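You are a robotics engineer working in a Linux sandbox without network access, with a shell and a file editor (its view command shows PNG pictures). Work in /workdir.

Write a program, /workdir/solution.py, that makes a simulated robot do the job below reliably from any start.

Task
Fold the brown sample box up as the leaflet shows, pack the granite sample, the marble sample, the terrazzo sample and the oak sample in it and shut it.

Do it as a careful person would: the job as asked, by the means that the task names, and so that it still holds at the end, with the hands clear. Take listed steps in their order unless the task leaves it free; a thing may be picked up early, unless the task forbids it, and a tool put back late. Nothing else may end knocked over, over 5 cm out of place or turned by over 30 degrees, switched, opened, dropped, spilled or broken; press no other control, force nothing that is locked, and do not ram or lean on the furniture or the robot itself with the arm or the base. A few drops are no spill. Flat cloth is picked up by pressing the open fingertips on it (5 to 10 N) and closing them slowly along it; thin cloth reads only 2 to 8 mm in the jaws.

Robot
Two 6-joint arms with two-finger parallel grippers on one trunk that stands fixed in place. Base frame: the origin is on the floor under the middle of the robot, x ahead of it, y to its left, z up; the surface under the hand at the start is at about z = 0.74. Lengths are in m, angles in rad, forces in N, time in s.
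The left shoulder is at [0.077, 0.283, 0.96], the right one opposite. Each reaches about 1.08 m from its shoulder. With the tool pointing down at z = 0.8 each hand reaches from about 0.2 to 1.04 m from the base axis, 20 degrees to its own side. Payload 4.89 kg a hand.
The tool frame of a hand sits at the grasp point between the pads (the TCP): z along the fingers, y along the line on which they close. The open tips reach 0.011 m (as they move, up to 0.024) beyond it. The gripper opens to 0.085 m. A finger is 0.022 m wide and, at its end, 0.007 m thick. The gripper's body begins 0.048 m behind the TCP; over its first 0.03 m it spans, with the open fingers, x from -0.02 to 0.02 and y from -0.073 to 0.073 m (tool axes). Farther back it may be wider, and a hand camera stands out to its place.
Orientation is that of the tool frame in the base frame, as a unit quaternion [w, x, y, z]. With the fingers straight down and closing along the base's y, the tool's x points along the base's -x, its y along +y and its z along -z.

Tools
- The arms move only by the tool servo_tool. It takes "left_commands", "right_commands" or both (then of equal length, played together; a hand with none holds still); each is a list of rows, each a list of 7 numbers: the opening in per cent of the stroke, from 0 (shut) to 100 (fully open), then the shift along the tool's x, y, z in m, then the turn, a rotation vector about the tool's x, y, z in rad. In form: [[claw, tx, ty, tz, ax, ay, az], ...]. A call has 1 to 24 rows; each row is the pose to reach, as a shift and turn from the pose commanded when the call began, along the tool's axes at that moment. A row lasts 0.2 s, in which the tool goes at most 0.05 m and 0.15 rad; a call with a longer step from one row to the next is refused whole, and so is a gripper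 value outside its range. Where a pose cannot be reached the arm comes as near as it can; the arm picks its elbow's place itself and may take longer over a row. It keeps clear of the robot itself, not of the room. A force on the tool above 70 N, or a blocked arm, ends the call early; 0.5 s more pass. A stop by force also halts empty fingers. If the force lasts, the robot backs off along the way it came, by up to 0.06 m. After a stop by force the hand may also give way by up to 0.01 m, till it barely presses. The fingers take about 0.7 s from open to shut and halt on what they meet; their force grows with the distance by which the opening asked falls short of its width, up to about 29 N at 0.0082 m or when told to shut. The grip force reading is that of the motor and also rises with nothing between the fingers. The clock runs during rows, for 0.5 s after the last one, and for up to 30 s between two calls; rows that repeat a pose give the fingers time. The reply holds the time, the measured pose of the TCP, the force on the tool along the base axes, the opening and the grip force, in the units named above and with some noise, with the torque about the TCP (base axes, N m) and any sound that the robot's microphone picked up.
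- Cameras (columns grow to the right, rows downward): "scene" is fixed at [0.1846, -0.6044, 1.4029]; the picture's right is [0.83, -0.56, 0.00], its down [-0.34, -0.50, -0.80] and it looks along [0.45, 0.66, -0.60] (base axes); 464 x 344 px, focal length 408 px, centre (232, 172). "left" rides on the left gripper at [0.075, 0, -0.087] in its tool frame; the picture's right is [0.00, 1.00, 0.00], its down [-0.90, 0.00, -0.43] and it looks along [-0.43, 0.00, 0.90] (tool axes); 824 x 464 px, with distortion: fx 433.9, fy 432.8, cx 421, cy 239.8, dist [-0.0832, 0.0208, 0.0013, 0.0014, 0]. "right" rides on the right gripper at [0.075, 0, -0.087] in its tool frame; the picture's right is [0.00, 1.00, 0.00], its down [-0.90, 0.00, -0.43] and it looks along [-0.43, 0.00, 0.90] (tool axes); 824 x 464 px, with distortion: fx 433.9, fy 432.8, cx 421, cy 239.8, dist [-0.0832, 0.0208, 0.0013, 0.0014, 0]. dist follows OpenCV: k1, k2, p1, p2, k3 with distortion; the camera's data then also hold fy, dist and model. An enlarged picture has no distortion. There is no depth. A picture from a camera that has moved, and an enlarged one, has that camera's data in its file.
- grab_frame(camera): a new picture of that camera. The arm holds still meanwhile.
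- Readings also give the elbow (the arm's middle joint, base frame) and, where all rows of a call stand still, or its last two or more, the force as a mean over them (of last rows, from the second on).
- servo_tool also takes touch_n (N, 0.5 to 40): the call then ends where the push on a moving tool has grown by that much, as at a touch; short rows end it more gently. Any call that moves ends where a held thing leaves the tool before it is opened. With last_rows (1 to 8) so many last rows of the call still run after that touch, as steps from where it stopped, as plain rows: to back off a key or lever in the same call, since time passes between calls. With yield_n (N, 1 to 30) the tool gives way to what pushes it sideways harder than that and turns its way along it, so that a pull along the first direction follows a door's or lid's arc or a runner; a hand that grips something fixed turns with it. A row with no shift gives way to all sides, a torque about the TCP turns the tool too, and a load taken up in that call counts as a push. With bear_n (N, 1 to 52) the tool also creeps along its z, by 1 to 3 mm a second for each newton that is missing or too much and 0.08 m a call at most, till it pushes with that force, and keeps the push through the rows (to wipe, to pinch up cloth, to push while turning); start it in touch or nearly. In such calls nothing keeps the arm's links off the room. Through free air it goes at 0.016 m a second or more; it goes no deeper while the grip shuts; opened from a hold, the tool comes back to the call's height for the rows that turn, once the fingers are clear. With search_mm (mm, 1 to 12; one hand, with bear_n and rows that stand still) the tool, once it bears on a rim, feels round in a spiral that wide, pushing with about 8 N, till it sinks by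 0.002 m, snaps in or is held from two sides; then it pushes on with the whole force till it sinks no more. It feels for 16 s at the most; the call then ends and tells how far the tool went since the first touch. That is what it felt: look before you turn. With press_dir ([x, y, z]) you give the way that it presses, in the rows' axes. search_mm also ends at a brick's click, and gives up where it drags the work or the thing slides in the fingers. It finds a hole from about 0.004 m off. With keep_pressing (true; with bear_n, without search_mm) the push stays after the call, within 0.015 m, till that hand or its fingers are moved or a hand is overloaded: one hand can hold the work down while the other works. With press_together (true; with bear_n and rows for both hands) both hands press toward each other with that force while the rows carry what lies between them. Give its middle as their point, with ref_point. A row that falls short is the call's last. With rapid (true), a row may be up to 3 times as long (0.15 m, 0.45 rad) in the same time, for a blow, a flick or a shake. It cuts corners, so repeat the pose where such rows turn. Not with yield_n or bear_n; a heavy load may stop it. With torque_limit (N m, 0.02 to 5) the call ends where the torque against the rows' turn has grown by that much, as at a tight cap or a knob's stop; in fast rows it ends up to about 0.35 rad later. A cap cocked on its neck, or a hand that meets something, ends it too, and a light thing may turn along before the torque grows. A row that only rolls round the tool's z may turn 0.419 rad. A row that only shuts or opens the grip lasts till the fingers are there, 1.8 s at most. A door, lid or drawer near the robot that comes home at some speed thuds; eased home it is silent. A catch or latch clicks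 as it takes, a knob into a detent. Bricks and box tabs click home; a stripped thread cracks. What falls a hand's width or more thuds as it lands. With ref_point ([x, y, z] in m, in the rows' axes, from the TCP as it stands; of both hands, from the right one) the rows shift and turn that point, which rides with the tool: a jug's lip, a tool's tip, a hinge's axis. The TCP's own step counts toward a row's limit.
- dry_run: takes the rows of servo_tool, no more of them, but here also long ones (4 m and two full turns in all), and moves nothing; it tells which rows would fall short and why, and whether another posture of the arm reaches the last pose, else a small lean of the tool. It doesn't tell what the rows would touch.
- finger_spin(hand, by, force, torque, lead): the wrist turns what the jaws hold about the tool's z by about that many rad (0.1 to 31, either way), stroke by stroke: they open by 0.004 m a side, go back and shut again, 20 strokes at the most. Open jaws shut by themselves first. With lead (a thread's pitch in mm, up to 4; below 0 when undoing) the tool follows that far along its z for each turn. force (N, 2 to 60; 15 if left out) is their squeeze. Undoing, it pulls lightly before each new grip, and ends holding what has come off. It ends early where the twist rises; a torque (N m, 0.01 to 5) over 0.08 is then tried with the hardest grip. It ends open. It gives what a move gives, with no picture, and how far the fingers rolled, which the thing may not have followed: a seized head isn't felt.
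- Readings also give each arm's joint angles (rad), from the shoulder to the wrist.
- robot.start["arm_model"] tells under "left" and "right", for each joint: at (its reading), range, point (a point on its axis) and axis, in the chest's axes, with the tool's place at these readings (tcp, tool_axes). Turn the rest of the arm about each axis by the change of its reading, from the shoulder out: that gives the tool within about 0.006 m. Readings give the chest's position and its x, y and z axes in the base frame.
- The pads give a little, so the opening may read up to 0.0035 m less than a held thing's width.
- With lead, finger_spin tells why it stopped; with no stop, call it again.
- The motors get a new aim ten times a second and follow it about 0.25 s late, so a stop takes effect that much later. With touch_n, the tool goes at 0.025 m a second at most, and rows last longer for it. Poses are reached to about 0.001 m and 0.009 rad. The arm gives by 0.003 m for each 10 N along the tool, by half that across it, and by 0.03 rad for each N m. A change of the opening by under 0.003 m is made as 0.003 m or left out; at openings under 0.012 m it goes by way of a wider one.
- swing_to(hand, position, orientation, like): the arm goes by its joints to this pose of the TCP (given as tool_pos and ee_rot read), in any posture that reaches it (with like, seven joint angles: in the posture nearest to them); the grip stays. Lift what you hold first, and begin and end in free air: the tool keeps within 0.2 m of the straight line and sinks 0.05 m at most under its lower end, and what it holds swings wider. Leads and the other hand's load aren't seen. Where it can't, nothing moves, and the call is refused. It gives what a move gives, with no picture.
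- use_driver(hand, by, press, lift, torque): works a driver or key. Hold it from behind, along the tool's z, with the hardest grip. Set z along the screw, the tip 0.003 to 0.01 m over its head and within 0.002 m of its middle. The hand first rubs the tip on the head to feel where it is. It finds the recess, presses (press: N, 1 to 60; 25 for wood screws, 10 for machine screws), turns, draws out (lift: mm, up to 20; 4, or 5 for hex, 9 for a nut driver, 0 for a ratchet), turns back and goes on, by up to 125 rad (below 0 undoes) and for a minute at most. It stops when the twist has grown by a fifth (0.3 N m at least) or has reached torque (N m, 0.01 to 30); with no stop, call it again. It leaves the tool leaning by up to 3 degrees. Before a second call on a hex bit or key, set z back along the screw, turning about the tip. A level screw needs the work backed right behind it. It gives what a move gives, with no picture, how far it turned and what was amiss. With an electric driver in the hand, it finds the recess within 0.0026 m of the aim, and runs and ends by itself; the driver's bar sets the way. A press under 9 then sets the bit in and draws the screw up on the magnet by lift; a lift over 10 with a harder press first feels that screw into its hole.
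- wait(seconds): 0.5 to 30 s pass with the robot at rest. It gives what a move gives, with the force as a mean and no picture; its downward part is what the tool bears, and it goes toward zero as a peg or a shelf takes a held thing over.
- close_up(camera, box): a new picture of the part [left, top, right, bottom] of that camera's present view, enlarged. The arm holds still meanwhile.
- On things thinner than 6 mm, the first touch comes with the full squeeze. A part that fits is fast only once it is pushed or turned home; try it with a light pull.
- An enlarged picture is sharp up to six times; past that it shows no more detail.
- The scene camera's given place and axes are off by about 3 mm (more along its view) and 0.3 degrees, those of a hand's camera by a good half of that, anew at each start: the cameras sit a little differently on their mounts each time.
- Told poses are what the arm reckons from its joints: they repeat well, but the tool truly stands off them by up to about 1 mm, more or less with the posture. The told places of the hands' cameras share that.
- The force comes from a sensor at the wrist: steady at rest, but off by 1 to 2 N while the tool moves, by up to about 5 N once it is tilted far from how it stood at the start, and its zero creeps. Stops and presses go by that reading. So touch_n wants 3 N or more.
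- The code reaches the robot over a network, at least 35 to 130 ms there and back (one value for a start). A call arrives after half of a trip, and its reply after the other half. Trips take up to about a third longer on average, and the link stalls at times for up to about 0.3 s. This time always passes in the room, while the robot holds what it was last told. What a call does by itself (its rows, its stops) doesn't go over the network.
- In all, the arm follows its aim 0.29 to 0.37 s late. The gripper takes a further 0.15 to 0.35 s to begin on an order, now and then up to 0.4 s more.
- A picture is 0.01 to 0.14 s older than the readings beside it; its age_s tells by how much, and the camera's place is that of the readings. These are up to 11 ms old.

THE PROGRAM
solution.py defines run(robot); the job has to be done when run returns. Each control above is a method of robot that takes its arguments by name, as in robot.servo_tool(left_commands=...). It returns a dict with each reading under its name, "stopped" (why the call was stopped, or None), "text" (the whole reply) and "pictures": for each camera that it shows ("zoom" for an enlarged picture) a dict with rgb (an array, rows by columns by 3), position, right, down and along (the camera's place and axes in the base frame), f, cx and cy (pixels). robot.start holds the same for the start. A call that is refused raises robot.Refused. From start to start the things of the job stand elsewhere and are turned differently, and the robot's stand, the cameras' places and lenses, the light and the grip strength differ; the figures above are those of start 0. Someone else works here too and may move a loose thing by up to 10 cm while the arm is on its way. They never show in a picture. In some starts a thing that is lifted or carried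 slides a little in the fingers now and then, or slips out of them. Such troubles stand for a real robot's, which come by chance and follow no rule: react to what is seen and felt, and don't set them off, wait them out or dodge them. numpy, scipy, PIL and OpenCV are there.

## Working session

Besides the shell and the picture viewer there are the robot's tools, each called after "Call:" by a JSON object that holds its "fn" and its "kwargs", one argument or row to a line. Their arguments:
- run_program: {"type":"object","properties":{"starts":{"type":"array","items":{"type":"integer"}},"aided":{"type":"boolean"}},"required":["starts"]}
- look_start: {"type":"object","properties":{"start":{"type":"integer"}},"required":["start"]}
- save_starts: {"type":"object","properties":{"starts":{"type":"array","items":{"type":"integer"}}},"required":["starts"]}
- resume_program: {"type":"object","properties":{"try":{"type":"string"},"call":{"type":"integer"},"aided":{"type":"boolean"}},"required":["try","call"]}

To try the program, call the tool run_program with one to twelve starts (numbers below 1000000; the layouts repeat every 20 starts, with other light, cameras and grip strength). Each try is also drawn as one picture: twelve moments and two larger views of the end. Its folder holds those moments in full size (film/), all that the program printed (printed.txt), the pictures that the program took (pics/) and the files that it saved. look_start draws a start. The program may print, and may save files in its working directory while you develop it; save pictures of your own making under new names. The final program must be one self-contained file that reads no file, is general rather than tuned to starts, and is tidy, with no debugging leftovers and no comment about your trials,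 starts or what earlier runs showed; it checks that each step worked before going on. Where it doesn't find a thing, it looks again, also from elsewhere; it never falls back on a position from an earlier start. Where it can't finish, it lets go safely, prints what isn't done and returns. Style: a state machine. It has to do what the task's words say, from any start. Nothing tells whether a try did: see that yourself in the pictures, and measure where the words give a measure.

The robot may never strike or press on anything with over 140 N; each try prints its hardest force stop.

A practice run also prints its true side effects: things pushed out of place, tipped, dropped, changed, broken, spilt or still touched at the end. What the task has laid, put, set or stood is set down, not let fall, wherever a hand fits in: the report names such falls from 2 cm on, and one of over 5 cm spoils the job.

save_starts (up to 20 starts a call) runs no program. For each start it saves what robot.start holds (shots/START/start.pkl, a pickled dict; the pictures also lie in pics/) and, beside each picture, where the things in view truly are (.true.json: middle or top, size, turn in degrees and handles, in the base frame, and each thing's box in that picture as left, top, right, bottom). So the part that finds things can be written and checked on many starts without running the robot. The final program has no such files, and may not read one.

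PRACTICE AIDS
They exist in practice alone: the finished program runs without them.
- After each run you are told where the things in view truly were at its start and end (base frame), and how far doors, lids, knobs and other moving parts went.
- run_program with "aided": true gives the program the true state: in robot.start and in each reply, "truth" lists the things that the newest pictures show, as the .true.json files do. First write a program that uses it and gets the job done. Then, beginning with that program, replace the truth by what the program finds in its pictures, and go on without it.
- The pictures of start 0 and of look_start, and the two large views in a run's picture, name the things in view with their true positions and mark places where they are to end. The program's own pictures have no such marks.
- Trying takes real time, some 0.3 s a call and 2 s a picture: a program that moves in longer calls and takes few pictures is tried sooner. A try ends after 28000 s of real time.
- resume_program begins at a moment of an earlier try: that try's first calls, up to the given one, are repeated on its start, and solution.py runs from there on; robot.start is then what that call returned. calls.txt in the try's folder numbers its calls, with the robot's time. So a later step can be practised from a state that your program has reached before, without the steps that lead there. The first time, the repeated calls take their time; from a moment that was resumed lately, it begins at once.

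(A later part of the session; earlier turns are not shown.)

Call:
{"fn": "run_program", "kwargs": {
  "starts": [0,2,4,6,8,10,12,15],
  "aided": true
}}

```text
start 0: the program ran to its end; ended at 745 s after 370 calls; force stops 0; side effects: none; picture: runs/034_start0/film.png
truly, at the start (base frame, m): brown sample box middle [0.505, 0.07, 0.741], turned 8.0 degrees; granite sample middle [0.524, 0.444, 0.75], turned -103.0 degrees; brown sample box inside top [0.504, 0.071, 0.743], turned 8.0 degrees; marble sample middle [0.788, 0.309, 0.75], turned -105.0 degrees; terrazzo sample middle [0.727, 0.045, 0.75], turned 84.0 degrees; oak sample middle [0.809, -0.258, 0.75], turned -23.0 degrees; brown sample box lid middle [0.474, 0.285, 0.741], turned to 0.0 degrees (shut 90.0, open 0.0); brown sample box lid flap middle [0.459, 0.385, 0.741], turned to 0.0 degrees (shut 90.0, open 0.0); brown sample box right lid wing middle [0.578, 0.303, 0.741], turned to 0.0 degrees (shut 90.0, open 0.0); brown sample box left lid wing middle [0.368, 0.273, 0.741], turned to 0.0 degrees (shut 90.0, open 0.0); brown sample box inner wall middle [0.528, -0.095, 0.741], turned to -0.0 degrees (shut 90.0, open 0.0); brown sample box back wall middle [0.489, 0.18, 0.741], turned to -0.0 degrees (shut 90.0, open 0.0); brown sample box wall top middle [0.524, -0.068, 0.741], turned to -0.0 degrees (shut 90.0, open 0.0); brown sample box right back ear middle [0.604, 0.196, 0.741], turned to 0.0 degrees (shut 90.0, open 0.0); brown sample box front wall middle [0.52, -0.041, 0.741], turned to -0.0 degrees (shut 90.0, open 0.0); brown sample box right front ear middle [0.635, -0.025, 0.741], turned to -0.0 degrees (shut 90.0, open 0.0)
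truly, at the end (base frame, m): brown sample box middle [0.508, 0.062, 0.741], turned 7.0 degrees; brown sample box wall top middle [0.518, -0.021, 0.791], turned to 83.0 degrees (shut 90.0, open 0.0); brown sample box left back ear middle [0.434, 0.137, 0.766], turned to 89.4 degrees (shut 90.0, open 0.0); brown sample box left front ear middle [0.456, -0.029, 0.766], turned to 89.6 degrees (shut 90.0, open 0.0); brown sample box lid flap middle [0.517, -0.013, 0.769], turned to 86.8 degrees (shut 90.0, open 0.0); brown sample box back wall middle [0.497, 0.149, 0.766], turned to 87.5 degrees (shut 90.0, open 0.0); brown sample box lid middle [0.507, 0.069, 0.79], turned to 92.9 degrees (shut 90.0, open 0.0); brown sample box front wall middle [0.518, -0.025, 0.766], turned to 89.5 degrees (shut 90.0, open 0.0); brown sample box inner wall middle [0.517, -0.018, 0.767], turned to 96.1 degrees (shut 90.0, open 0.0); brown sample box left lid wing middle [0.42, 0.055, 0.771], turned to 87.8 degrees (shut 90.0, open 0.0); brown sample box left side middle [0.417, 0.051, 0.766], turned to 89.9 degrees (shut 90.0, open 0.0); brown sample box right lid wing middle [0.594, 0.076, 0.771], turned to 87.7 degrees (shut 90.0, open 0.0); brown sample box right side middle [0.599, 0.072, 0.766], turned to 89.3 degrees (shut 90.0, open 0.0)
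truly, parts that move: brown sample box lid turns from 90 (shut) to 0 (open) degrees: 0 at the start, -0.7 to 92.9 on the way, 92.9 at the end; brown sample box lid flap turns from 90 (shut) to 0 (open) degrees: 0 at the start, 0 to 105.9 on the way, 86.8 at the end; brown sample box right lid wing turns from 90 (shut) to 0 (open) degrees: 0 at the start, -0.7 to 107 on the way, 87.7 at the end; brown sample box left lid wing turns from 90 (shut) to 0 (open) degrees: 0 at the start, 0 to 107.2 on the way, 87.8 at the end; brown sample box inner wall turns from 90 (shut) to 0 (open) degrees: -0 at the start, -0 to 122 on the way, 96.1 at the end; brown sample box back wall turns from 90 (shut) to 0 (open) degrees: -0 at the start, -1.3 to 90.5 on the way, 87.5 at the end; brown sample box wall top turns from 90 (shut) to 0 (open) degrees: -0 at the start, -0 to 83.6 on the way, 83 at the end; brown sample box right back ear turns from 90 (shut) to 0 (open) degrees: 0 at the start, -0.2 to 151.8 on the way, 89.6 at the end
end t 745.0 Lfe=90 Rbe=90 Lbe=89 F=90 T=83 I=96 B=88 Lid=93 Fl=87 Lw=88

start 2: the program ran to its end; ended at 760 s after 372 calls; force stops 0; side effects: none; picture: runs/034_start2/film.png
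truly, at the start (base frame, m): brown sample box middle [0.639, 0.069, 0.741], turned -7.0 degrees; granite sample middle [0.89, 0.255, 0.75], turned 39.0 degrees; brown sample box inside top [0.64, 0.071, 0.743], turned -7.0 degrees; marble sample middle [0.704, 0.469, 0.75], turned -118.0 degrees; terrazzo sample middle [0.87, -0.113, 0.75], turned -143.0 degrees; oak sample middle [0.733, -0.385, 0.75], turned -162.0 degrees; brown sample box left lid wing middle [0.561, 0.301, 0.741], turned to 0.0 degrees (shut 90.0, open 0.0); brown sample box inner wall middle [0.619, -0.096, 0.741], turned to 0.0 degrees (shut 90.0, open 0.0); brown sample box wall top middle [0.622, -0.069, 0.741], turned to -0.0 degrees (shut 90.0, open 0.0); brown sample box lid middle [0.666, 0.285, 0.741], turned to 0.0 degrees (shut 90.0, open 0.0); brown sample box left back ear middle [0.538, 0.193, 0.741], turned to 0.0 degrees (shut 90.0, open 0.0); brown sample box left front ear middle [0.51, -0.028, 0.741], turned to -0.0 degrees (shut 90.0, open 0.0); brown sample box front wall middle [0.626, -0.041, 0.741], turned to -0.0 degrees (shut 90.0, open 0.0); brown sample box back wall middle [0.653, 0.18, 0.741], turned to -0.0 degrees (shut 90.0, open 0.0); brown sample box lid flap middle [0.679, 0.386, 0.741], turned to 0.0 degrees (shut 90.0, open 0.0); brown sample box right lid wing middle [0.772, 0.275, 0.741], turned to 0.0 degrees (shut 90.0, open 0.0)
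truly, at the end (base frame, m): brown sample box middle [0.644, 0.066, 0.741], turned -7.0 degrees; brown sample box inside top [0.644, 0.067, 0.743], turned -7.0 degrees; brown sample box wall top middle [0.634, -0.017, 0.791], turned to 83.9 degrees (shut 90.0, open 0.0); brown sample box left front ear middle [0.572, -0.01, 0.766], turned to 89.6 degrees (shut 90.0, open 0.0); brown sample box left back ear middle [0.59, 0.156, 0.766], turned to 89.4 degrees (shut 90.0, open 0.0); brown sample box lid flap middle [0.635, -0.009, 0.769], turned to 86.5 degrees (shut 90.0, open 0.0); brown sample box front wall middle [0.633, -0.021, 0.766], turned to 89.4 degrees (shut 90.0, open 0.0); brown sample box inner wall middle [0.634, -0.013, 0.767], turned to 95.2 degrees (shut 90.0, open 0.0); brown sample box back wall middle [0.654, 0.153, 0.766], turned to 87.4 degrees (shut 90.0, open 0.0); brown sample box lid middle [0.645, 0.073, 0.79], turned to 93.2 degrees (shut 90.0, open 0.0); brown sample box left lid wing middle [0.557, 0.08, 0.771], turned to 87.9 degrees (shut 90.0, open 0.0); brown sample box left side middle [0.553, 0.077, 0.766], turned to 89.9 degrees (shut 90.0, open 0.0); brown sample box right lid wing middle [0.731, 0.059, 0.771], turned to 87.7 degrees (shut 90.0, open 0.0); brown sample box right side middle [0.735, 0.055, 0.766], turned to 89.3 degrees (shut 90.0, open 0.0)
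truly, parts that move: brown sample box left lid wing turns from 90 (shut) to 0 (open) degrees: 0 at the start, 0 to 107.9 on the way, 87.9 at the end; brown sample box inner wall turns from 90 (shut) to 0 (open) degrees: 0 at the start, 0 to 120.7 on the way, 95.2 at the end; brown sample box wall top turns from 90 (shut) to 0 (open) degrees: -0 at the start, -0 to 85.3 on the way, 83.9 at the end; brown sample box lid turns from 90 (shut) to 0 (open) degrees: 0 at the start, -0.7 to 93.2 on the way, 93.2 at the end; brown sample box left back ear turns from 90 (shut) to 0 (open) degrees: 0 at the start, -0.2 to 152.2 on the way, 89.4 at the end; brown sample box left front ear turns from 90 (shut) to 0 (open) degrees: -0 at the start, -0 to 150.7 on the way, 89.6 at the end; brown sample box front wall turns from 90 (shut) to 0 (open) degrees: -0 at the start, -0.1 to 90.8 on the way, 89.4 at the end; brown sample box back wall turns from 90 (shut) to 0 (open) degrees: -0 at the start, -1.3 to 90.5 on the way, 87.4 at the end
end t 759.6 Rfe=90 Lfe=90 Lbe=89 F=89 T=84 I=95 B=87 Lid=93 Fl=86 Lw=88

start 4: the program ran to its end; ended at 532 s after 273 calls; force stops 0; side effects: none; picture: runs/034_start4/film.png
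truly, at the start (base frame, m): brown sample box middle [0.533, -0.074, 0.741], turned 17.0 degrees; granite sample middle [0.545, 0.325, 0.75], turned 66.0 degrees; brown sample box inside top [0.533, -0.072, 0.743], turned 17.0 degrees; marble sample middle [0.665, 0.159, 0.75], turned 11.0 degrees; terrazzo sample middle [0.471, -0.412, 0.75], turned 117.0 degrees; oak sample middle [0.648, -0.331, 0.75], turned -75.0 degrees; brown sample box right lid wing middle [0.568, 0.168, 0.741], turned to 0.0 degrees (shut 90.0, open 0.0); brown sample box inner wall middle [0.583, -0.233, 0.741], turned to -0.0 degrees (shut 90.0, open 0.0); brown sample box wall top middle [0.575, -0.207, 0.741], turned to -0.0 degrees (shut 90.0, open 0.0); brown sample box front wall middle [0.567, -0.18, 0.741], turned to -0.0 degrees (shut 90.0, open 0.0); brown sample box left front ear middle [0.456, -0.216, 0.741], turned to -0.0 degrees (shut 90.0, open 0.0); brown sample box right back ear middle [0.611, 0.066, 0.741], turned to 0.0 degrees (shut 90.0, open 0.0); brown sample box lid flap middle [0.438, 0.23, 0.741], turned to 0.0 degrees (shut 90.0, open 0.0); brown sample box lid middle [0.468, 0.133, 0.741], turned to 0.0 degrees (shut 90.0, open 0.0); brown sample box right front ear middle [0.678, -0.146, 0.741], turned to -0.0 degrees (shut 90.0, open 0.0); brown sample box back wall middle [0.5, 0.032, 0.741], turned to -0.0 degrees (shut 90.0, open 0.0)
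truly, at the end (base frame, m): brown sample box middle [0.535, -0.075, 0.741], turned 17.0 degrees; granite sample middle [0.545, 0.325, 0.75], turned 66.0 degrees; brown sample box inside top [0.535, -0.073, 0.743], turned 17.0 degrees; marble sample middle [0.665, 0.159, 0.75], turned 11.0 degrees; terrazzo sample middle [0.471, -0.412, 0.75], turned 117.0 degrees; oak sample middle [0.648, -0.331, 0.75], turned -75.0 degrees; brown sample box wall top middle [0.56, -0.155, 0.791], turned to 84.3 degrees (shut 90.0, open 0.0); brown sample box left front ear middle [0.5, -0.173, 0.767], turned to 89.6 degrees (shut 90.0, open 0.0); brown sample box left back ear middle [0.449, -0.014, 0.766], turned to 88.4 degrees (shut 90.0, open 0.0); brown sample box front wall middle [0.561, -0.158, 0.766], turned to 89.4 degrees (shut 90.0, open 0.0); brown sample box inner wall middle [0.559, -0.151, 0.767], turned to 94.8 degrees (shut 90.0, open 0.0); brown sample box right back ear middle [0.572, 0.024, 0.766], turned to 88.9 degrees (shut 90.0, open 0.0); brown sample box left side middle [0.448, -0.102, 0.766], turned to 89.0 degrees (shut 90.0, open 0.0); brown sample box back wall middle [0.503, 0.031, 0.741], turned to 0.0 degrees (shut 90.0, open 0.0); brown sample box lid middle [0.471, 0.133, 0.741], turned to -0.0 degrees (shut 90.0, open 0.0); brown sample box left lid wing middle [0.369, 0.105, 0.742], turned to 0.0 degrees (shut 90.0, open 0.0)
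truly, parts that move: brown sample box right lid wing turns from 90 (shut) to 0 (open) degrees: 0 at the start, 0 to 0 on the way, 0 at the end; brown sample box inner wall turns from 90 (shut) to 0 (open) degrees: -0 at the start, -0 to 120.8 on the way, 94.8 at the end; brown sample box wall top turns from 90 (shut) to 0 (open) degrees: -0 at the start, -0 to 85.9 on the way, 84.3 at the end; brown sample box front wall turns from 90 (shut) to 0 (open) degrees: -0 at the start, -0.1 to 90.7 on the way, 89.4 at the end; brown sample box left front ear turns from 90 (shut) to 0 (open) degrees: -0 at the start, -0.8 to 152.4 on the way, 89.6 at the end; brown sample box right back ear turns from 90 (shut) to 0 (open) degrees: 0 at the start, 0 to 152.1 on the way, 88.9 at the end; brown sample box lid flap turns from 90 (shut) to 0 (open) degrees: 0 at the start, 0 to 0 on the way, 0 at the end; brown sample box lid turns from 90 (shut) to 0 (open) degrees: 0 at the start, -0.4 to 0 on the way, -0 at the end
end t 531.3 Ls=89 Rfe=90 Lfe=90 Rbe=89 Lbe=88 F=89 T=84 I=95

start 6: the program ran to its end; ended at 497 s after 246 calls; force stops 2, the hardest at 80 N; side effects: none; picture: runs/034_start6/film.png
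truly, at the start (base frame, m): brown sample box middle [0.562, 0.185, 0.741], turned 141.0 degrees; granite sample middle [0.683, 0.487, 0.75], turned -27.0 degrees; brown sample box inside top [0.56, 0.183, 0.743], turned 141.0 degrees; marble sample middle [0.77, 0.336, 0.75], turned 165.0 degrees; terrazzo sample middle [0.867, -0.32, 0.75], turned -26.0 degrees; oak sample middle [0.59, -0.308, 0.75], turned 62.0 degrees; brown sample box left lid wing middle [0.504, -0.053, 0.741], turned to 0.0 degrees (shut 90.0, open 0.0); brown sample box inner wall middle [0.667, 0.314, 0.741], turned to -0.0 degrees (shut 90.0, open 0.0); brown sample box wall top middle [0.65, 0.292, 0.741], turned to -0.0 degrees (shut 90.0, open 0.0); brown sample box left back ear middle [0.581, 0.026, 0.741], turned to 0.0 degrees (shut 90.0, open 0.0); brown sample box front wall middle [0.632, 0.271, 0.741], turned to -0.0 degrees (shut 90.0, open 0.0); brown sample box right front ear middle [0.543, 0.345, 0.741], turned to -0.0 degrees (shut 90.0, open 0.0); brown sample box lid middle [0.424, 0.017, 0.741], turned to -0.0 degrees (shut 90.0, open 0.0); brown sample box lid flap middle [0.36, -0.062, 0.741], turned to 0.0 degrees (shut 90.0, open 0.0); brown sample box left front ear middle [0.723, 0.198, 0.741], turned to -0.0 degrees (shut 90.0, open 0.0); brown sample box back wall middle [0.491, 0.099, 0.741], turned to -0.0 degrees (shut 90.0, open 0.0)
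truly, at the end (base frame, m): brown sample box middle [0.571, 0.194, 0.741], turned 141.0 degrees; granite sample middle [0.683, 0.487, 0.75], turned -27.0 degrees; brown sample box inside top [0.57, 0.192, 0.743], turned 141.0 degrees; marble sample middle [0.77, 0.336, 0.75], turned 165.0 degrees; terrazzo sample middle [0.867, -0.32, 0.75], turned -26.0 degrees; oak sample middle [0.59, -0.308, 0.75], turned 62.0 degrees; brown sample box inner wall middle [0.632, 0.267, 0.794], turned to 71.7 degrees (shut 90.0, open 0.0); brown sample box wall top middle [0.646, 0.285, 0.783], turned to 37.7 degrees (shut 90.0, open 0.0); brown sample box right front ear middle [0.572, 0.301, 0.771], turned to 89.6 degrees (shut 90.0, open 0.0); brown sample box right back ear middle [0.464, 0.173, 0.771], turned to 89.5 degrees (shut 90.0, open 0.0); brown sample box front wall middle [0.636, 0.273, 0.76], turned to 49.9 degrees (shut 90.0, open 0.0); brown sample box left front ear middle [0.676, 0.215, 0.771], turned to 89.3 degrees (shut 90.0, open 0.0); brown sample box left back ear middle [0.571, 0.085, 0.771], turned to 88.2 degrees (shut 90.0, open 0.0); brown sample box right side middle [0.497, 0.255, 0.766], turned to 78.7 degrees (shut 90.0, open 0.0); brown sample box back wall middle [0.5, 0.108, 0.742], turned to 0.0 degrees (shut 90.0, open 0.0); brown sample box lid middle [0.433, 0.026, 0.742], turned to -0.0 degrees (shut 90.0, open 0.0)
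truly, parts that move: brown sample box left lid wing turns from 90 (shut) to 0 (open) degrees: 0 at the start, 0 to 0 on the way, 0 at the end; brown sample box inner wall turns from 90 (shut) to 0 (open) degrees: -0 at the start, -0 to 122.9 on the way, 71.7 at the end; brown sample box wall top turns from 90 (shut) to 0 (open) degrees: -0 at the start, -0 to 68.1 on the way, 37.7 at the end; brown sample box left back ear turns from 90 (shut) to 0 (open) degrees: 0 at the start, -0.3 to 150.4 on the way, 88.2 at the end; brown sample box front wall turns from 90 (shut) to 0 (open) degrees: -0 at the start, -0.1 to 90.7 on the way, 49.9 at the end; brown sample box right front ear turns from 90 (shut) to 0 (open) degrees: -0 at the start, -0.2 to 152.2 on the way, 89.6 at the end; brown sample box lid turns from 90 (shut) to 0 (open) degrees: -0 at the start, -0.5 to -0 on the way, -0 at the end; brown sample box lid flap turns from 90 (shut) to 0 (open) degrees: 0 at the start, 0 to 0 on the way, 0 at the end
end t 496.2 Rs=79 Rfe=90 Lfe=89 Rbe=90 Lbe=88 F=50 T=38 I=72

start 8: the program ran to its end; ended at 520 s after 271 calls; force stops 0; side effects: none; picture: runs/034_start8/film.png
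truly, at the start (base frame, m): brown sample box middle [0.556, 0.039, 0.741], turned -150.0 degrees; granite sample middle [0.469, 0.399, 0.75], turned -79.0 degrees; brown sample box inside top [0.557, 0.038, 0.743], turned -150.0 degrees; marble sample middle [0.626, 0.309, 0.75], turned -65.0 degrees; terrazzo sample middle [0.512, -0.379, 0.75], turned -67.0 degrees; oak sample middle [0.679, -0.446, 0.75], turned 89.0 degrees; brown sample box lid flap middle [0.716, -0.236, 0.741], turned to 0.0 degrees (shut 90.0, open 0.0); brown sample box right lid wing middle [0.575, -0.205, 0.741], turned to 0.0 degrees (shut 90.0, open 0.0); brown sample box lid middle [0.665, -0.149, 0.741], turned to 0.0 degrees (shut 90.0, open 0.0); brown sample box left front ear middle [0.6, 0.195, 0.741], turned to -0.0 degrees (shut 90.0, open 0.0); brown sample box left lid wing middle [0.759, -0.098, 0.741], turned to 0.0 degrees (shut 90.0, open 0.0); brown sample box back wall middle [0.612, -0.057, 0.741], turned to -0.0 degrees (shut 90.0, open 0.0); brown sample box right back ear middle [0.511, -0.115, 0.741], turned to 0.0 degrees (shut 90.0, open 0.0); brown sample box inner wall middle [0.472, 0.183, 0.741], turned to 0.0 degrees (shut 90.0, open 0.0); brown sample box wall top middle [0.486, 0.159, 0.741], turned to -0.0 degrees (shut 90.0, open 0.0); brown sample box front wall middle [0.5, 0.135, 0.741], turned to -0.0 degrees (shut 90.0, open 0.0)
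truly, at the end (base frame, m): brown sample box middle [0.561, 0.038, 0.741], turned -149.0 degrees; granite sample middle [0.469, 0.399, 0.75], turned -79.0 degrees; brown sample box inside top [0.562, 0.037, 0.743], turned -149.0 degrees; marble sample middle [0.626, 0.309, 0.75], turned -65.0 degrees; terrazzo sample middle [0.512, -0.379, 0.75], turned -67.0 degrees; oak sample middle [0.679, -0.446, 0.75], turned 89.0 degrees; brown sample box wall top middle [0.518, 0.11, 0.791], turned to 89.4 degrees (shut 90.0, open 0.0); brown sample box right back ear middle [0.548, -0.067, 0.766], turned to 88.9 degrees (shut 90.0, open 0.0); brown sample box right front ear middle [0.464, 0.078, 0.766], turned to 89.6 degrees (shut 90.0, open 0.0); brown sample box front wall middle [0.517, 0.113, 0.766], turned to 89.4 degrees (shut 90.0, open 0.0); brown sample box inner wall middle [0.52, 0.107, 0.766], turned to 89.8 degrees (shut 90.0, open 0.0); brown sample box left back ear middle [0.659, -0.001, 0.766], turned to 89.1 degrees (shut 90.0, open 0.0); brown sample box right side middle [0.482, -0.009, 0.766], turned to 89.3 degrees (shut 90.0, open 0.0); brown sample box back wall middle [0.617, -0.058, 0.741], turned to -0.0 degrees (shut 90.0, open 0.0); brown sample box lid middle [0.671, -0.149, 0.741], turned to -0.0 degrees (shut 90.0, open 0.0); brown sample box right lid wing middle [0.581, -0.206, 0.742], turned to 0.0 degrees (shut 90.0, open 0.0)
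truly, parts that move: brown sample box lid flap turns from 90 (shut) to 0 (open) degrees: 0 at the start, 0 to 0 on the way, 0 at the end; brown sample box right lid wing turns from 90 (shut) to 0 (open) degrees: 0 at the start, 0 to 0 on the way, 0 at the end; brown sample box lid turns from 90 (shut) to 0 (open) degrees: 0 at the start, -0.3 to 0 on the way, -0 at the end; brown sample box left front ear turns from 90 (shut) to 0 (open) degrees: -0 at the start, -0 to 150.2 on the way, 89.6 at the end; brown sample box left lid wing turns from 90 (shut) to 0 (open) degrees: 0 at the start, 0 to 0 on the way, 0 at the end; brown sample box back wall turns from 90 (shut) to 0 (open) degrees: -0 at the start, -1.1 to 0.4 on the way, -0 at the end; brown sample box right back ear turns from 90 (shut) to 0 (open) degrees: 0 at the start, -0.3 to 152 on the way, 88.9 at the end; brown sample box inner wall turns from 90 (shut) to 0 (open) degrees: 0 at the start, 0 to 121.5 on the way, 89.8 at the end
end t 519.8 Rs=89 Rfe=90 Lfe=90 Rbe=89 Lbe=89 F=89 T=89 I=90

start 10: the program ran to its end; ended at 785 s after 379 calls; force stops 0; side effects: none; picture: runs/034_start10/film.png
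truly, at the start (base frame, m): brown sample box middle [0.533, 0.113, 0.741], turned 1.0 degrees; granite sample middle [0.465, 0.487, 0.75], turned -16.0 degrees; brown sample box inside top [0.533, 0.114, 0.743], turned 1.0 degrees; marble sample middle [0.653, 0.515, 0.75], turned -96.0 degrees; terrazzo sample middle [0.693, -0.159, 0.75], turned -68.0 degrees; oak sample middle [0.397, -0.23, 0.75], turned -10.0 degrees; brown sample box inner wall middle [0.536, -0.054, 0.741], turned to -0.0 degrees (shut 90.0, open 0.0); brown sample box wall top middle [0.535, -0.027, 0.741], turned to -0.0 degrees (shut 90.0, open 0.0); brown sample box front wall middle [0.535, 0.001, 0.741], turned to -0.0 degrees (shut 90.0, open 0.0); brown sample box right front ear middle [0.651, 0.002, 0.741], turned to -0.0 degrees (shut 90.0, open 0.0); brown sample box lid flap middle [0.528, 0.431, 0.741], turned to 0.0 degrees (shut 90.0, open 0.0); brown sample box left front ear middle [0.419, -0.002, 0.741], turned to -0.0 degrees (shut 90.0, open 0.0); brown sample box right lid wing middle [0.635, 0.335, 0.741], turned to 0.0 degrees (shut 90.0, open 0.0); brown sample box lid middle [0.529, 0.33, 0.741], turned to 0.0 degrees (shut 90.0, open 0.0); brown sample box right side middle [0.649, 0.114, 0.741], turned to 0.0 degrees (shut 90.0, open 0.0); brown sample box left lid wing middle [0.423, 0.331, 0.741], turned to 0.0 degrees (shut 90.0, open 0.0)
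truly, at the end (base frame, m): brown sample box middle [0.536, 0.102, 0.741], turned 1.0 degrees; brown sample box wall top middle [0.538, 0.019, 0.791], turned to 82.4 degrees (shut 90.0, open 0.0); brown sample box left back ear middle [0.47, 0.184, 0.766], turned to 89.4 degrees (shut 90.0, open 0.0); brown sample box left front ear middle [0.476, 0.017, 0.766], turned to 89.6 degrees (shut 90.0, open 0.0); brown sample box lid flap middle [0.538, 0.027, 0.77], turned to 87.0 degrees (shut 90.0, open 0.0); brown sample box back wall middle [0.534, 0.19, 0.766], turned to 87.4 degrees (shut 90.0, open 0.0); brown sample box lid middle [0.536, 0.109, 0.79], turned to 92.7 degrees (shut 90.0, open 0.0); brown sample box front wall middle [0.538, 0.016, 0.766], turned to 89.5 degrees (shut 90.0, open 0.0); brown sample box inner wall middle [0.538, 0.023, 0.767], turned to 96.7 degrees (shut 90.0, open 0.0); brown sample box left lid wing middle [0.448, 0.104, 0.771], turned to 87.8 degrees (shut 90.0, open 0.0); brown sample box left side middle [0.444, 0.1, 0.766], turned to 89.9 degrees (shut 90.0, open 0.0); brown sample box right side middle [0.628, 0.105, 0.766], turned to 89.2 degrees (shut 90.0, open 0.0); leaflet middle [0.809, 0.163, 0.873], turned -102.0 degrees
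truly, parts that move: brown sample box inner wall turns from 90 (shut) to 0 (open) degrees: -0 at the start, -0 to 121.5 on the way, 96.7 at the end; brown sample box wall top turns from 90 (shut) to 0 (open) degrees: -0 at the start, -0 to 84.2 on the way, 82.4 at the end; brown sample box front wall turns from 90 (shut) to 0 (open) degrees: -0 at the start, -0.2 to 90.8 on the way, 89.5 at the end; brown sample box right front ear turns from 90 (shut) to 0 (open) degrees: -0 at the start, -0 to 151.5 on the way, 89.6 at the end; brown sample box lid flap turns from 90 (shut) to 0 (open) degrees: 0 at the start, 0 to 104.7 on the way, 87 at the end; brown sample box left front ear turns from 90 (shut) to 0 (open) degrees: -0 at the start, -0.6 to 151.2 on the way, 89.6 at the end; brown sample box right lid wing turns from 90 (shut) to 0 (open) degrees: 0 at the start, -1 to 106.3 on the way, 87.7 at the end; brown sample box lid turns from 90 (shut) to 0 (open) degrees: 0 at the start, -0.8 to 92.7 on the way, 92.7 at the end
end t 784.4 Lfe=90 Rbe=90 Lbe=89 F=90 T=82 I=97 B=87 Lid=93 Fl=87 Lw=88

start 12: the program ran to its end; ended at 767 s after 370 calls; force stops 0; side effects: none; picture: runs/034_start12/film.png
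truly, at the start (base frame, m): brown sample box middle [0.617, 0.083, 0.741], turned 31.0 degrees; granite sample middle [0.55, 0.474, 0.75], turned 0.0 degrees; brown sample box inside top [0.616, 0.084, 0.743], turned 31.0 degrees; marble sample middle [0.887, 0.3, 0.75], turned 146.0 degrees; terrazzo sample middle [0.574, -0.303, 0.75], turned -126.0 degrees; oak sample middle [0.84, -0.064, 0.75], turned -167.0 degrees; brown sample box right lid wing middle [0.593, 0.326, 0.741], turned to 0.0 degrees (shut 90.0, open 0.0); brown sample box lid middle [0.504, 0.269, 0.741], turned to -0.0 degrees (shut 90.0, open 0.0); brown sample box right back ear middle [0.659, 0.238, 0.741], turned to 0.0 degrees (shut 90.0, open 0.0); brown sample box back wall middle [0.559, 0.178, 0.741], turned to -0.0 degrees (shut 90.0, open 0.0); brown sample box lid flap middle [0.452, 0.356, 0.741], turned to 0.0 degrees (shut 90.0, open 0.0); brown sample box left front ear middle [0.575, -0.073, 0.741], turned to -0.0 degrees (shut 90.0, open 0.0); brown sample box left lid wing middle [0.412, 0.217, 0.741], turned to 0.0 degrees (shut 90.0, open 0.0); brown sample box right side middle [0.716, 0.143, 0.741], turned to 0.0 degrees (shut 90.0, open 0.0); brown sample box left back ear middle [0.46, 0.118, 0.741], turned to 0.0 degrees (shut 90.0, open 0.0); brown sample box left side middle [0.517, 0.023, 0.741], turned to 0.0 degrees (shut 90.0, open 0.0)
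truly, at the end (base frame, m): brown sample box middle [0.631, 0.077, 0.741], turned 31.0 degrees; brown sample box wall top middle [0.674, 0.005, 0.791], turned to 82.8 degrees (shut 90.0, open 0.0); brown sample box left back ear middle [0.533, 0.115, 0.766], turned to 89.4 degrees (shut 90.0, open 0.0); brown sample box lid flap middle [0.67, 0.012, 0.769], turned to 86.6 degrees (shut 90.0, open 0.0); brown sample box front wall middle [0.676, 0.003, 0.766], turned to 89.5 degrees (shut 90.0, open 0.0); brown sample box inner wall middle [0.672, 0.009, 0.767], turned to 96.3 degrees (shut 90.0, open 0.0); brown sample box back wall middle [0.586, 0.152, 0.766], turned to 87.5 degrees (shut 90.0, open 0.0); brown sample box lid middle [0.627, 0.083, 0.79], turned to 93.1 degrees (shut 90.0, open 0.0); brown sample box left lid wing middle [0.554, 0.035, 0.771], turned to 87.9 degrees (shut 90.0, open 0.0); brown sample box left side middle [0.553, 0.029, 0.766], turned to 89.9 degrees (shut 90.0, open 0.0); brown sample box right lid wing middle [0.704, 0.126, 0.771], turned to 87.7 degrees (shut 90.0, open 0.0); brown sample box right side middle [0.709, 0.124, 0.766], turned to 89.3 degrees (shut 90.0, open 0.0); leaflet middle [1.027, 0.017, 0.873], turned -91.0 degrees
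truly, parts that move: brown sample box right lid wing turns from 90 (shut) to 0 (open) degrees: 0 at the start, -0.4 to 106.5 on the way, 87.7 at the end; brown sample box lid turns from 90 (shut) to 0 (open) degrees: -0 at the start, -0.7 to 93.1 on the way, 93.1 at the end; brown sample box right back ear turns from 90 (shut) to 0 (open) degrees: 0 at the start, -0.3 to 150.3 on the way, 89.6 at the end; brown sample box back wall turns from 90 (shut) to 0 (open) degrees: -0 at the start, -1.6 to 90.5 on the way, 87.5 at the end; brown sample box lid flap turns from 90 (shut) to 0 (open) degrees: 0 at the start, 0 to 105.7 on the way, 86.6 at the end; brown sample box left front ear turns from 90 (shut) to 0 (open) degrees: -0 at the start, -0 to 152.7 on the way, 89.6 at the end; brown sample box left lid wing turns from 90 (shut) to 0 (open) degrees: 0 at the start, 0 to 107.5 on the way, 87.9 at the end; brown sample box right side turns from 90 (shut) to 0 (open) degrees: 0 at the start, 0 to 134.1 on the way, 89.3 at the end
end t 767.1 Ls=90 Lfe=90 Rbe=90 Lbe=89 F=90 T=83 I=96 B=88 Lid=93 Fl=87 Lw=88

start 15: the program ran to its end; ended at 514 s after 248 calls; force stops 1, the hardest at 74 N; side effects: none; picture: runs/034_start15/film.png
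truly, at the start (base frame, m): brown sample box middle [0.665, 0.019, 0.741], turned 5.0 degrees; granite sample middle [0.643, 0.416, 0.75], turned 177.0 degrees; brown sample box inside top [0.665, 0.021, 0.743], turned 5.0 degrees; marble sample middle [0.775, 0.371, 0.75], turned 29.0 degrees; terrazzo sample middle [0.836, -0.179, 0.75], turned -43.0 degrees; oak sample middle [0.754, -0.315, 0.75], turned -129.0 degrees; brown sample box lid flap middle [0.636, 0.337, 0.741], turned to 0.0 degrees (shut 90.0, open 0.0); brown sample box lid middle [0.645, 0.235, 0.741], turned to 0.0 degrees (shut 90.0, open 0.0); brown sample box right lid wing middle [0.75, 0.248, 0.741], turned to 0.0 degrees (shut 90.0, open 0.0); brown sample box left lid wing middle [0.539, 0.229, 0.741], turned to 0.0 degrees (shut 90.0, open 0.0); brown sample box back wall middle [0.655, 0.13, 0.741], turned to -0.0 degrees (shut 90.0, open 0.0); brown sample box inner wall middle [0.68, -0.147, 0.741], turned to -0.0 degrees (shut 90.0, open 0.0); brown sample box wall top middle [0.678, -0.119, 0.741], turned to -0.0 degrees (shut 90.0, open 0.0); brown sample box right back ear middle [0.77, 0.14, 0.741], turned to 0.0 degrees (shut 90.0, open 0.0); brown sample box front wall middle [0.675, -0.092, 0.741], turned to -0.0 degrees (shut 90.0, open 0.0); brown sample box left back ear middle [0.539, 0.119, 0.741], turned to 0.0 degrees (shut 90.0, open 0.0)
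truly, at the end (base frame, m): brown sample box middle [0.669, -0.009, 0.741], turned 6.0 degrees; granite sample middle [0.643, 0.416, 0.75], turned 177.0 degrees; brown sample box inside top [0.669, -0.007, 0.743], turned 6.0 degrees; marble sample middle [0.775, 0.371, 0.75], turned 29.0 degrees; terrazzo sample middle [0.836, -0.179, 0.75], turned -43.0 degrees; oak sample middle [0.754, -0.315, 0.75], turned -129.0 degrees; brown sample box inner wall middle [0.679, -0.102, 0.795], turned to 70.5 degrees (shut 90.0, open 0.0); brown sample box wall top middle [0.682, -0.125, 0.784], turned to 38.9 degrees (shut 90.0, open 0.0); brown sample box left front ear middle [0.611, -0.099, 0.771], turned to 89.2 degrees (shut 90.0, open 0.0); brown sample box left back ear middle [0.591, 0.067, 0.771], turned to 88.6 degrees (shut 90.0, open 0.0); brown sample box front wall middle [0.68, -0.11, 0.761], turned to 52.1 degrees (shut 90.0, open 0.0); brown sample box right front ear middle [0.746, -0.085, 0.771], turned to 87.7 degrees (shut 90.0, open 0.0); brown sample box right back ear middle [0.729, 0.083, 0.771], turned to 87.8 degrees (shut 90.0, open 0.0); brown sample box back wall middle [0.657, 0.102, 0.741], turned to 0.0 degrees (shut 90.0, open 0.0); brown sample box left side middle [0.573, -0.019, 0.766], turned to 79.1 degrees (shut 90.0, open 0.0); brown sample box lid middle [0.645, 0.207, 0.741], turned to -0.0 degrees (shut 90.0, open 0.0)
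truly, parts that move: brown sample box lid flap turns from 90 (shut) to 0 (open) degrees: 0 at the start, 0 to 0 on the way, 0 at the end; brown sample box lid turns from 90 (shut) to 0 (open) degrees: 0 at the start, -0.3 to 0.1 on the way, -0 at the end; brown sample box right lid wing turns from 90 (shut) to 0 (open) degrees: 0 at the start, 0 to 0 on the way, 0 at the end; brown sample box left lid wing turns from 90 (shut) to 0 (open) degrees: 0 at the start, 0 to 0 on the way, 0 at the end; brown sample box back wall turns from 90 (shut) to 0 (open) degrees: -0 at the start, -1 to 0.3 on the way, 0 at the end; brown sample box inner wall turns from 90 (shut) to 0 (open) degrees: -0 at the start, -0 to 121.7 on the way, 70.5 at the end; brown sample box wall top turns from 90 (shut) to 0 (open) degrees: -0 at the start, -0 to 69.4 on the way, 38.9 at the end; brown sample box right back ear turns from 90 (shut) to 0 (open) degrees: 0 at the start, -0.2 to 150.3 on the way, 87.8 at the end
end t 514.0 Ls=79 Rfe=88 Lfe=89 Rbe=88 Lbe=89 F=52 T=39 I=70
```

```bash
cd /workdir; grep -n "^[a-zQ]\|!" runs/034*/log.txt | sed -E 's/(Rs|Ls|Rfe|Lfe|Rbe|Lbe)=(7[7-9]|8[0-9]|9[0-3]) //g; s/runs.034_start//; s/.log.txt//' | cut -c1-230
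```

```text
0:146:182 t368 roll_front A(-43 -83 16)F(4 -1 3)g9.6 B(57 -86 53)F(-11 8 46) F=90 T=81 I=100 |1 -0 tilt1 !['heard: click, click']
10:146:182 t372 roll_front A(-43 -83 18)F(6 -3 7)g9.7 B(57 -85 54)F(-13 4 50) F=90 T=81 I=99 |1 -0 tilt1 !['heard: click, click']
12:146:182 t380 roll_front A(-44 -84 16)F(6 -1 2)g9.6 B(57 -86 54)F(-7 8 45) F=90 T=81 I=100 B=-2 |2 -1 tilt1 !['heard: click, click']
15:170:209 t441 roll_front A(-43 -71 48)F(-1 -1 4)g27.5 B(2 35 8)F(-2 1 3) Rfe=111 Lfe=107 F=68 T=43 I=76 |2 -0 !['stopped in row 4 (right hand): the held thing left the tool; the commanded pose is now the measured one']
15:174:213 t448 roll_front A(-40 -70 49)F(-1 -1 8)g8.4 B(3 35 8)F(-4 0 6) Rfe=107 Lfe=102 F=65 T=36 I=85 |3 -1 !['stopped in row 3 (right hand): the force on the tool passed its limit at 74 N (the readings are from after the stop)
15:175:roll_front: stopped in row 3 (right hand): the force on the tool passed its limit at 74 N (the readings are from after the stop); the commanded pose is now the measured one
15:194:235 t492 roll_front A(-42 -69 46)F(-3 1 6)g30.8 B(1 35 8)F(-2 1 4) Rfe=109 Lfe=100 F=65 T=43 I=78 |0 0 !['stopped in row 3 (right hand): the held thing left the tool; the commanded pose is now the measured one']
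15:200:roll_front: the rolled wall is not between the fingers
15:207:QUIT
2:147:183 t374 roll_front A(-43 -83 20)F(3 -2 9)g9.7 B(57 -85 53)F(-11 2 40) F=90 T=80 I=100 |1 0 tilt1 !['heard: click, click']
4:150:186 t383 roll_front A(-43 -84 16)F(6 -4 2)g9.6 B(57 -87 53)F(-8 8 50) F=90 T=81 I=100 |2 -1 tilt1 !['heard: click, click']
4:230:QUIT
6:136:172 t368 roll_front A(-44 -80 19)F(0 -1 -0)g17.5 B(0 37 8)F(-0 1 2) F=90 T=44 I=121 |1 -1 !['stopped in row 4 (left hand): the held thing left the tool; the commanded pose is now the measured one']
6:174:213 t437 roll_front A(-43 -74 49)F(-2 -0 11)g18.4 B(1 35 9)F(-1 2 5) Rfe=109 Lfe=109 F=65 T=38 I=83 |1 -1 !['stopped in row 3 (left hand): the force on the tool passed its limit at 79 N (the readings are from after the stop)
6:175:roll_front: stopped in row 3 (left hand): the force on the tool passed its limit at 79 N (the readings are from after the stop); the commanded pose is now the measured one
6:197:238 t483 roll_front A(-43 -76 51)F(-5 1 11)g16.8 B(-1 35 8)F(-2 3 7) Rfe=106 Lfe=106 F=61 T=33 I=88 |0 0 !['stopped in row 2 (left hand): the force on the tool passed its limit at 80 N (the readings are from after the stop);
6:198:roll_front: stopped in row 2 (left hand): the force on the tool passed its limit at 80 N (the readings are from after the stop); the commanded pose is now the measured one
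6:205:QUIT
8:148:184 t376 roll_front A(-43 -82 16)F(6 1 0)g9.2 B(58 -84 53)F(-11 2 54) F=90 T=82 I=98 |1 0 tilt1 !['heard: click, click']
8:228:QUIT
```

```bash
cd /workdir; f() { sed -n "$2" runs/034_start$1/log.txt | sed -E 's/(Rs|Ls|Rfe|Lfe|Rbe|Lbe)=(7[7-9]|8[0-9]|9[0-3]) //g; s/<roll_front//; s/roll_front/r/' | cut -c1-140; echo; }; f 6 128,156p; f 15 128,152p; f 8 128,151p
```

```text
164 t350 travel A(-45 -194 83)F(-0 1 -0)g31.9 B(0 37 8)F(-1 0 40) F=45 I=23 |1 1
165 t351 r A(-46 -179 55)F(-0 1 0)g31.9 B(0 37 8)F(-1 -1 39) F=45 I=23 |1 1
166 t355 r A(-45 -99 77)F(1 -1 0)g31.9 B(0 37 8)F(-1 -0 39) F=84 T=4 I=27 |1 1
167 t358 r A(-45 -78 49)F(1 2 9)g32.9 B(0 37 8)F(-1 -1 39) F=90 T=12 I=81 |1 1
168 t359 r A(-45 -78 49)F(-2 -0 16)g33.1 B(0 37 8)F(-0 -1 39) F=91 T=11 I=90 |1 1
169 t361 r A(-44 -72 43)F(-2 7 21)g36.4 B(0 37 8)F(-1 -2 38) F=90 T=11 I=104 |1 1
170 t364 r A(-45 -73 38)F(-5 10 27)g34.8 B(0 37 8)F(-0 -3 38) F=89 T=17 I=111 |1 -1
171 t366 r A(-44 -76 35)F(-4 6 29)g28.1 B(0 36 8)F(-0 -2 38) F=89 T=32 I=113 |1 -1
172 t368 r A(-44 -80 19)F(0 -1 -0)g17.5 B(0 37 8)F(-0 1 2) F=90 T=44 I=121 |1 -1 !['stopped in row 4 (left hand): the held thing left the to
173 t370 r A(-44 -80 19)F(2 1 1)g17.5 B(0 36 8)F(-1 -1 42) F=90 T=43 I=121 |1 -1
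174 t371 r A(-45 -82 17)F(4 3 -0)g12.7 B(0 36 8)F(-1 -0 42) F=90 T=50 I=123 |1 -1
175 t372 r A(-45 -84 16)F(2 -1 4)g9.2 B(0 36 8)F(-1 -1 42) F=91 T=57 I=122 |1 -1
176 t374 ease_off<unpin A(-45 -84 16)F(0 0 4)g9.2 B(0 36 8)F(-0 1 5) F=91 T=58 I=121 |1 -1
177 t375 unpin A(-45 -84 16)F(-0 0 6)g9.2 B(0 35 13)F(0 -0 -1) F=90 T=59 I=121 |1 -1
178 t378 r A(-45 -84 16)F(-2 0 7)g9.2 B(57 -86 93)F(-0 1 0) F=90 T=59 I=120 |1 -1
179 t380 approach A(-45 -84 16)F(-1 -0 7)g9.2 B(57 -86 65)F(0 0 0) F=90 T=60 I=120 |1 -1
180 t381 r A(-45 -84 16)F(0 -1 3)g9.2 B(57 -86 57)F(0 1 5) F=90 T=60 I=120 |1 -1
181 t383 r A(-45 -84 16)F(-2 -0 6)g9.2 B(56 -86 56)F(-1 3 10) F=90 T=60 I=119 |1 -1
182 t384 r A(-45 -84 16)F(-1 -2 3)g9.2 B(56 -86 56)F(-1 4 15) F=90 T=60 I=119 |1 -1
183 t385 r A(-45 -84 16)F(-1 -2 6)g9.2 B(57 -86 56)F(-2 5 21) F=90 T=61 I=119 |1 -1 tilt1
184 t386 r A(-45 -84 16)F(1 -4 1)g9.2 B(57 -86 55)F(-2 5 24) F=90 T=61 I=118 |1 -1 tilt1
185 t387 r A(-45 -84 16)F(1 -4 2)g9.2 B(57 -87 55)F(-1 6 29) F=90 T=62 I=118 |1 0 tilt1
186 t388 r A(-45 -84 16)F(-1 -3 4)g9.2 B(57 -87 55)F(-2 7 35) F=90 T=63 I=117 |1 0 tilt1
187 t389 r A(-45 -84 16)F(-0 -3 2)g9.2 B(57 -87 55)F(-2 6 40) F=90 T=64 I=116 |1 0 tilt1
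188 t390 r A(-45 -84 16)F(1 -4 4)g9.2 B(57 -87 55)F(-3 9 46) F=90 T=65 I=115 |1 0 tilt1
189 t394 r A(-45 -84 16)F(0 -4 2)g9.2 B(57 -87 55)F(-3 9 45) F=90 T=68 I=112 |2 -0 tilt1
190 t396 ease_off A(-45 -84 16)F(1 -2 5)g9.2 B(57 -87 56)F(-0 3 3) F=90 T=68 I=112 |2 -0
191 t398 r A(-45 -83 16)F(0 -1 4)g9.2 B(57 -7 114)F(0 0 -0) F=90 T=67 I=113 |1 0
192 t400 ease_off A(-45 -83 17)F(0 -1 -1)g9.2 B(56 -8 114)F(-0 -0 0) F=90 T=67 I=113 |1 0

164 t358 r A(-45 -179 54)F(-0 1 0)g32.3 B(0 35 7)F(-1 -0 40) F=44 I=25 |0 0
165 t360 r A(-46 -99 76)F(0 -1 -0)g32.3 B(0 35 7)F(-1 -1 40) F=84 T=3 I=28 |0 0
166 t363 r A(-44 -77 49)F(-0 0 9)g33.2 B(0 35 7)F(-1 -0 40) F=89 T=11 I=80 |0 0
167 t365 r A(-44 -76 49)F(-2 -1 13)g33.2 B(0 35 7)F(-0 -1 39) F=91 T=10 I=88 |0 0
168 t367 r A(-44 -73 44)F(-2 2 19)g34.3 B(0 35 7)F(-0 -1 39) F=90 T=10 I=104 |0 0
169 t370 r A(-44 -74 40)F(-5 0 25)g31.7 B(0 35 7)F(1 -1 39) F=90 T=16 I=111 |0 0
170 t372 r A(-43 -76 30)F(-0 1 16)g24.9 B(0 35 7)F(-0 -0 39) F=90 T=30 I=113 |0 0
171 t374 r A(-44 -79 20)F(0 -1 6)g17.2 B(0 35 7)F(-1 -0 40) F=90 T=44 I=120 |0 0
172 t376 r A(-44 -82 18)F(4 1 2)g11.7 B(0 35 7)F(-1 -0 40) F=90 T=54 I=121 |0 0
173 t378 r A(-44 -83 17)F(1 -2 4)g9.2 B(0 35 7)F(-1 -0 40) F=91 T=58 I=122 |0 0
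174 t379 ease_off<unpin A(-44 -83 17)F(-1 -3 4)g9.2 B(0 35 8)F(-0 0 2) F=90 T=58 I=121 |0 0
175 t380 unpin A(-44 -83 17)F(-2 -2 6)g9.2 B(0 36 13)F(0 1 -0) F=90 T=59 I=120 |0 0
176 t383 r A(-44 -83 17)F(-1 -1 8)g9.2 B(56 -85 94)F(0 -1 -0) F=90 T=59 I=120 |0 1
177 t385 approach A(-44 -83 17)F(2 -1 4)g9.2 B(56 -85 66)F(1 -1 0) F=90 T=60 I=120 |0 1
178 t386 r A(-44 -83 17)F(-2 -2 6)g9.2 B(57 -85 56)F(-2 1 4) F=90 T=60 I=120 |0 1
179 t388 r A(-44 -83 17)F(0 -1 6)g9.2 B(57 -85 55)F(-4 2 12) F=90 T=60 I=120 |0 1
180 t389 r A(-44 -83 17)F(1 -1 6)g9.2 B(57 -85 55)F(-5 2 16) F=90 T=60 I=119 |0 1
181 t390 r A(-44 -83 17)F(2 -1 5)g9.2 B(57 -85 55)F(-7 2 22) F=90 T=61 I=119 |0 1
182 t391 r A(-44 -83 17)F(3 -2 3)g9.2 B(57 -85 55)F(-8 3 28) F=90 T=61 I=118 |0 1
183 t392 r A(-44 -83 17)F(2 -2 4)g9.2 B(57 -86 55)F(-11 4 35) F=90 T=62 I=118 |1 1
184 t394 r A(-44 -83 17)F(5 -2 2)g9.2 B(57 -86 55)F(-12 5 40) F=90 T=63 I=117 |1 1 tilt1
185 t395 r A(-44 -83 17)F(4 -2 3)g9.2 B(57 -86 55)F(-11 4 44) F=90 T=64 I=116 |1 1 tilt1
186 t396 r A(-44 -83 17)F(6 -2 0)g9.2 B(57 -86 54)F(-12 4 50) F=90 T=65 I=115 |1 1 tilt1
187 t400 r A(-43 -83 16)F(5 -2 1)g9.2 B(58 -86 54)F(-12 6 50) F=90 T=69 I=111 |1 -0 tilt1
188 t401 ease_off A(-43 -83 16)F(1 -1 2)g9.2 B(58 -86 56)F(-3 1 4) F=90 T=69 I=111 |1 -0

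164 t344 r A(-44 -76 49)F(-1 0 14)g32.8 B(-0 36 8)F(-2 -2 39) F=91 T=10 I=90 |0 0
165 t346 r A(-44 -72 44)F(-2 4 19)g34.8 B(-0 36 8)F(-2 -2 38) F=90 T=10 I=104 |0 0
166 t348 r A(-44 -73 40)F(-3 3 28)g34.0 B(-0 36 8)F(-1 -2 38) F=90 T=14 I=110 |0 0
167 t350 r A(-44 -74 38)F(-5 0 37)g28.4 B(-0 36 8)F(-1 -2 37) F=91 T=21 I=112 |0 0
168 t352 r A(-44 -78 28)F(-0 -2 24)g19.6 B(0 36 8)F(-1 -2 38) F=90 T=41 I=114 |0 0
169 t354 r A(-44 -82 20)F(2 2 5)g11.2 B(0 36 8)F(-2 -2 39) F=90 T=54 I=120 |0 0
170 t355 r A(-44 -83 19)F(1 -1 9)g9.2 B(0 36 8)F(-2 -2 39) F=91 T=58 I=122 |0 0
171 t356 ease_off<unpin A(-44 -83 19)F(0 -2 10)g9.2 B(-0 36 8)F(1 -0 1) F=90 T=58 I=121 |0 0
172 t358 unpin A(-44 -83 19)F(-1 -2 11)g9.2 B(-1 36 14)F(0 -0 -0) F=90 T=59 I=120 |0 0
173 t360 r A(-44 -82 19)F(-0 -1 11)g9.2 B(56 -85 94)F(-1 -1 0) F=90 T=60 I=120 |-0 1
174 t362 approach A(-44 -82 18)F(0 0 7)g9.2 B(56 -85 66)F(-1 -1 1) F=90 T=60 I=120 |-0 1
175 t364 r A(-44 -82 18)F(-0 -1 11)g9.2 B(56 -85 57)F(-1 0 4) F=90 T=60 I=120 |-0 1
176 t365 r A(-44 -82 18)F(1 1 6)g9.2 B(57 -85 56)F(-3 -1 11) F=90 T=60 I=119 |-0 1
177 t366 r A(-44 -82 18)F(1 0 8)g9.2 B(57 -85 55)F(-6 -1 18) F=90 T=60 I=119 |-0 1
178 t367 r A(-44 -82 18)F(1 0 7)g9.2 B(57 -85 55)F(-6 1 24) F=90 T=61 I=119 |0 1
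179 t368 r A(-44 -82 18)F(2 -0 8)g9.2 B(57 -85 55)F(-9 1 32) F=90 T=62 I=118 |0 1
180 t369 r A(-44 -82 18)F(2 -0 7)g9.2 B(57 -85 55)F(-10 1 39) F=90 T=62 I=118 |0 1 tilt1
181 t370 r A(-44 -83 18)F(3 0 6)g9.2 B(57 -85 55)F(-12 1 45) F=90 T=63 I=117 |0 1 tilt1
182 t372 r A(-44 -82 18)F(4 0 6)g9.2 B(57 -85 55)F(-12 0 52) F=90 T=65 I=114 |0 1 tilt1
183 t373 r A(-43 -82 17)F(5 1 3)g9.2 B(57 -84 54)F(-17 1 57) F=90 T=73 I=108 |0 1 tilt1
184 t376 r A(-43 -82 16)F(6 1 0)g9.2 B(58 -84 53)F(-11 2 54) F=90 T=82 I=98 |1 0 tilt1 !['heard: click, click']
185 t378 ease_off A(-43 -82 16)F(4 1 2)g9.2 B(58 -84 54)F(-2 -1 3) F=90 T=83 I=98 |1 0
186 t380 r A(-44 -83 16)F(0 -0 2)g9.2 B(57 -4 113)F(-0 -0 -0) F=90 T=83 I=98 |0 0
187 t382 ease_off A(-44 -83 16)F(-0 0 -0)g9.2 B(57 -4 113)F(-0 -0 -0) F=90 T=83 I=98 |0 0
```

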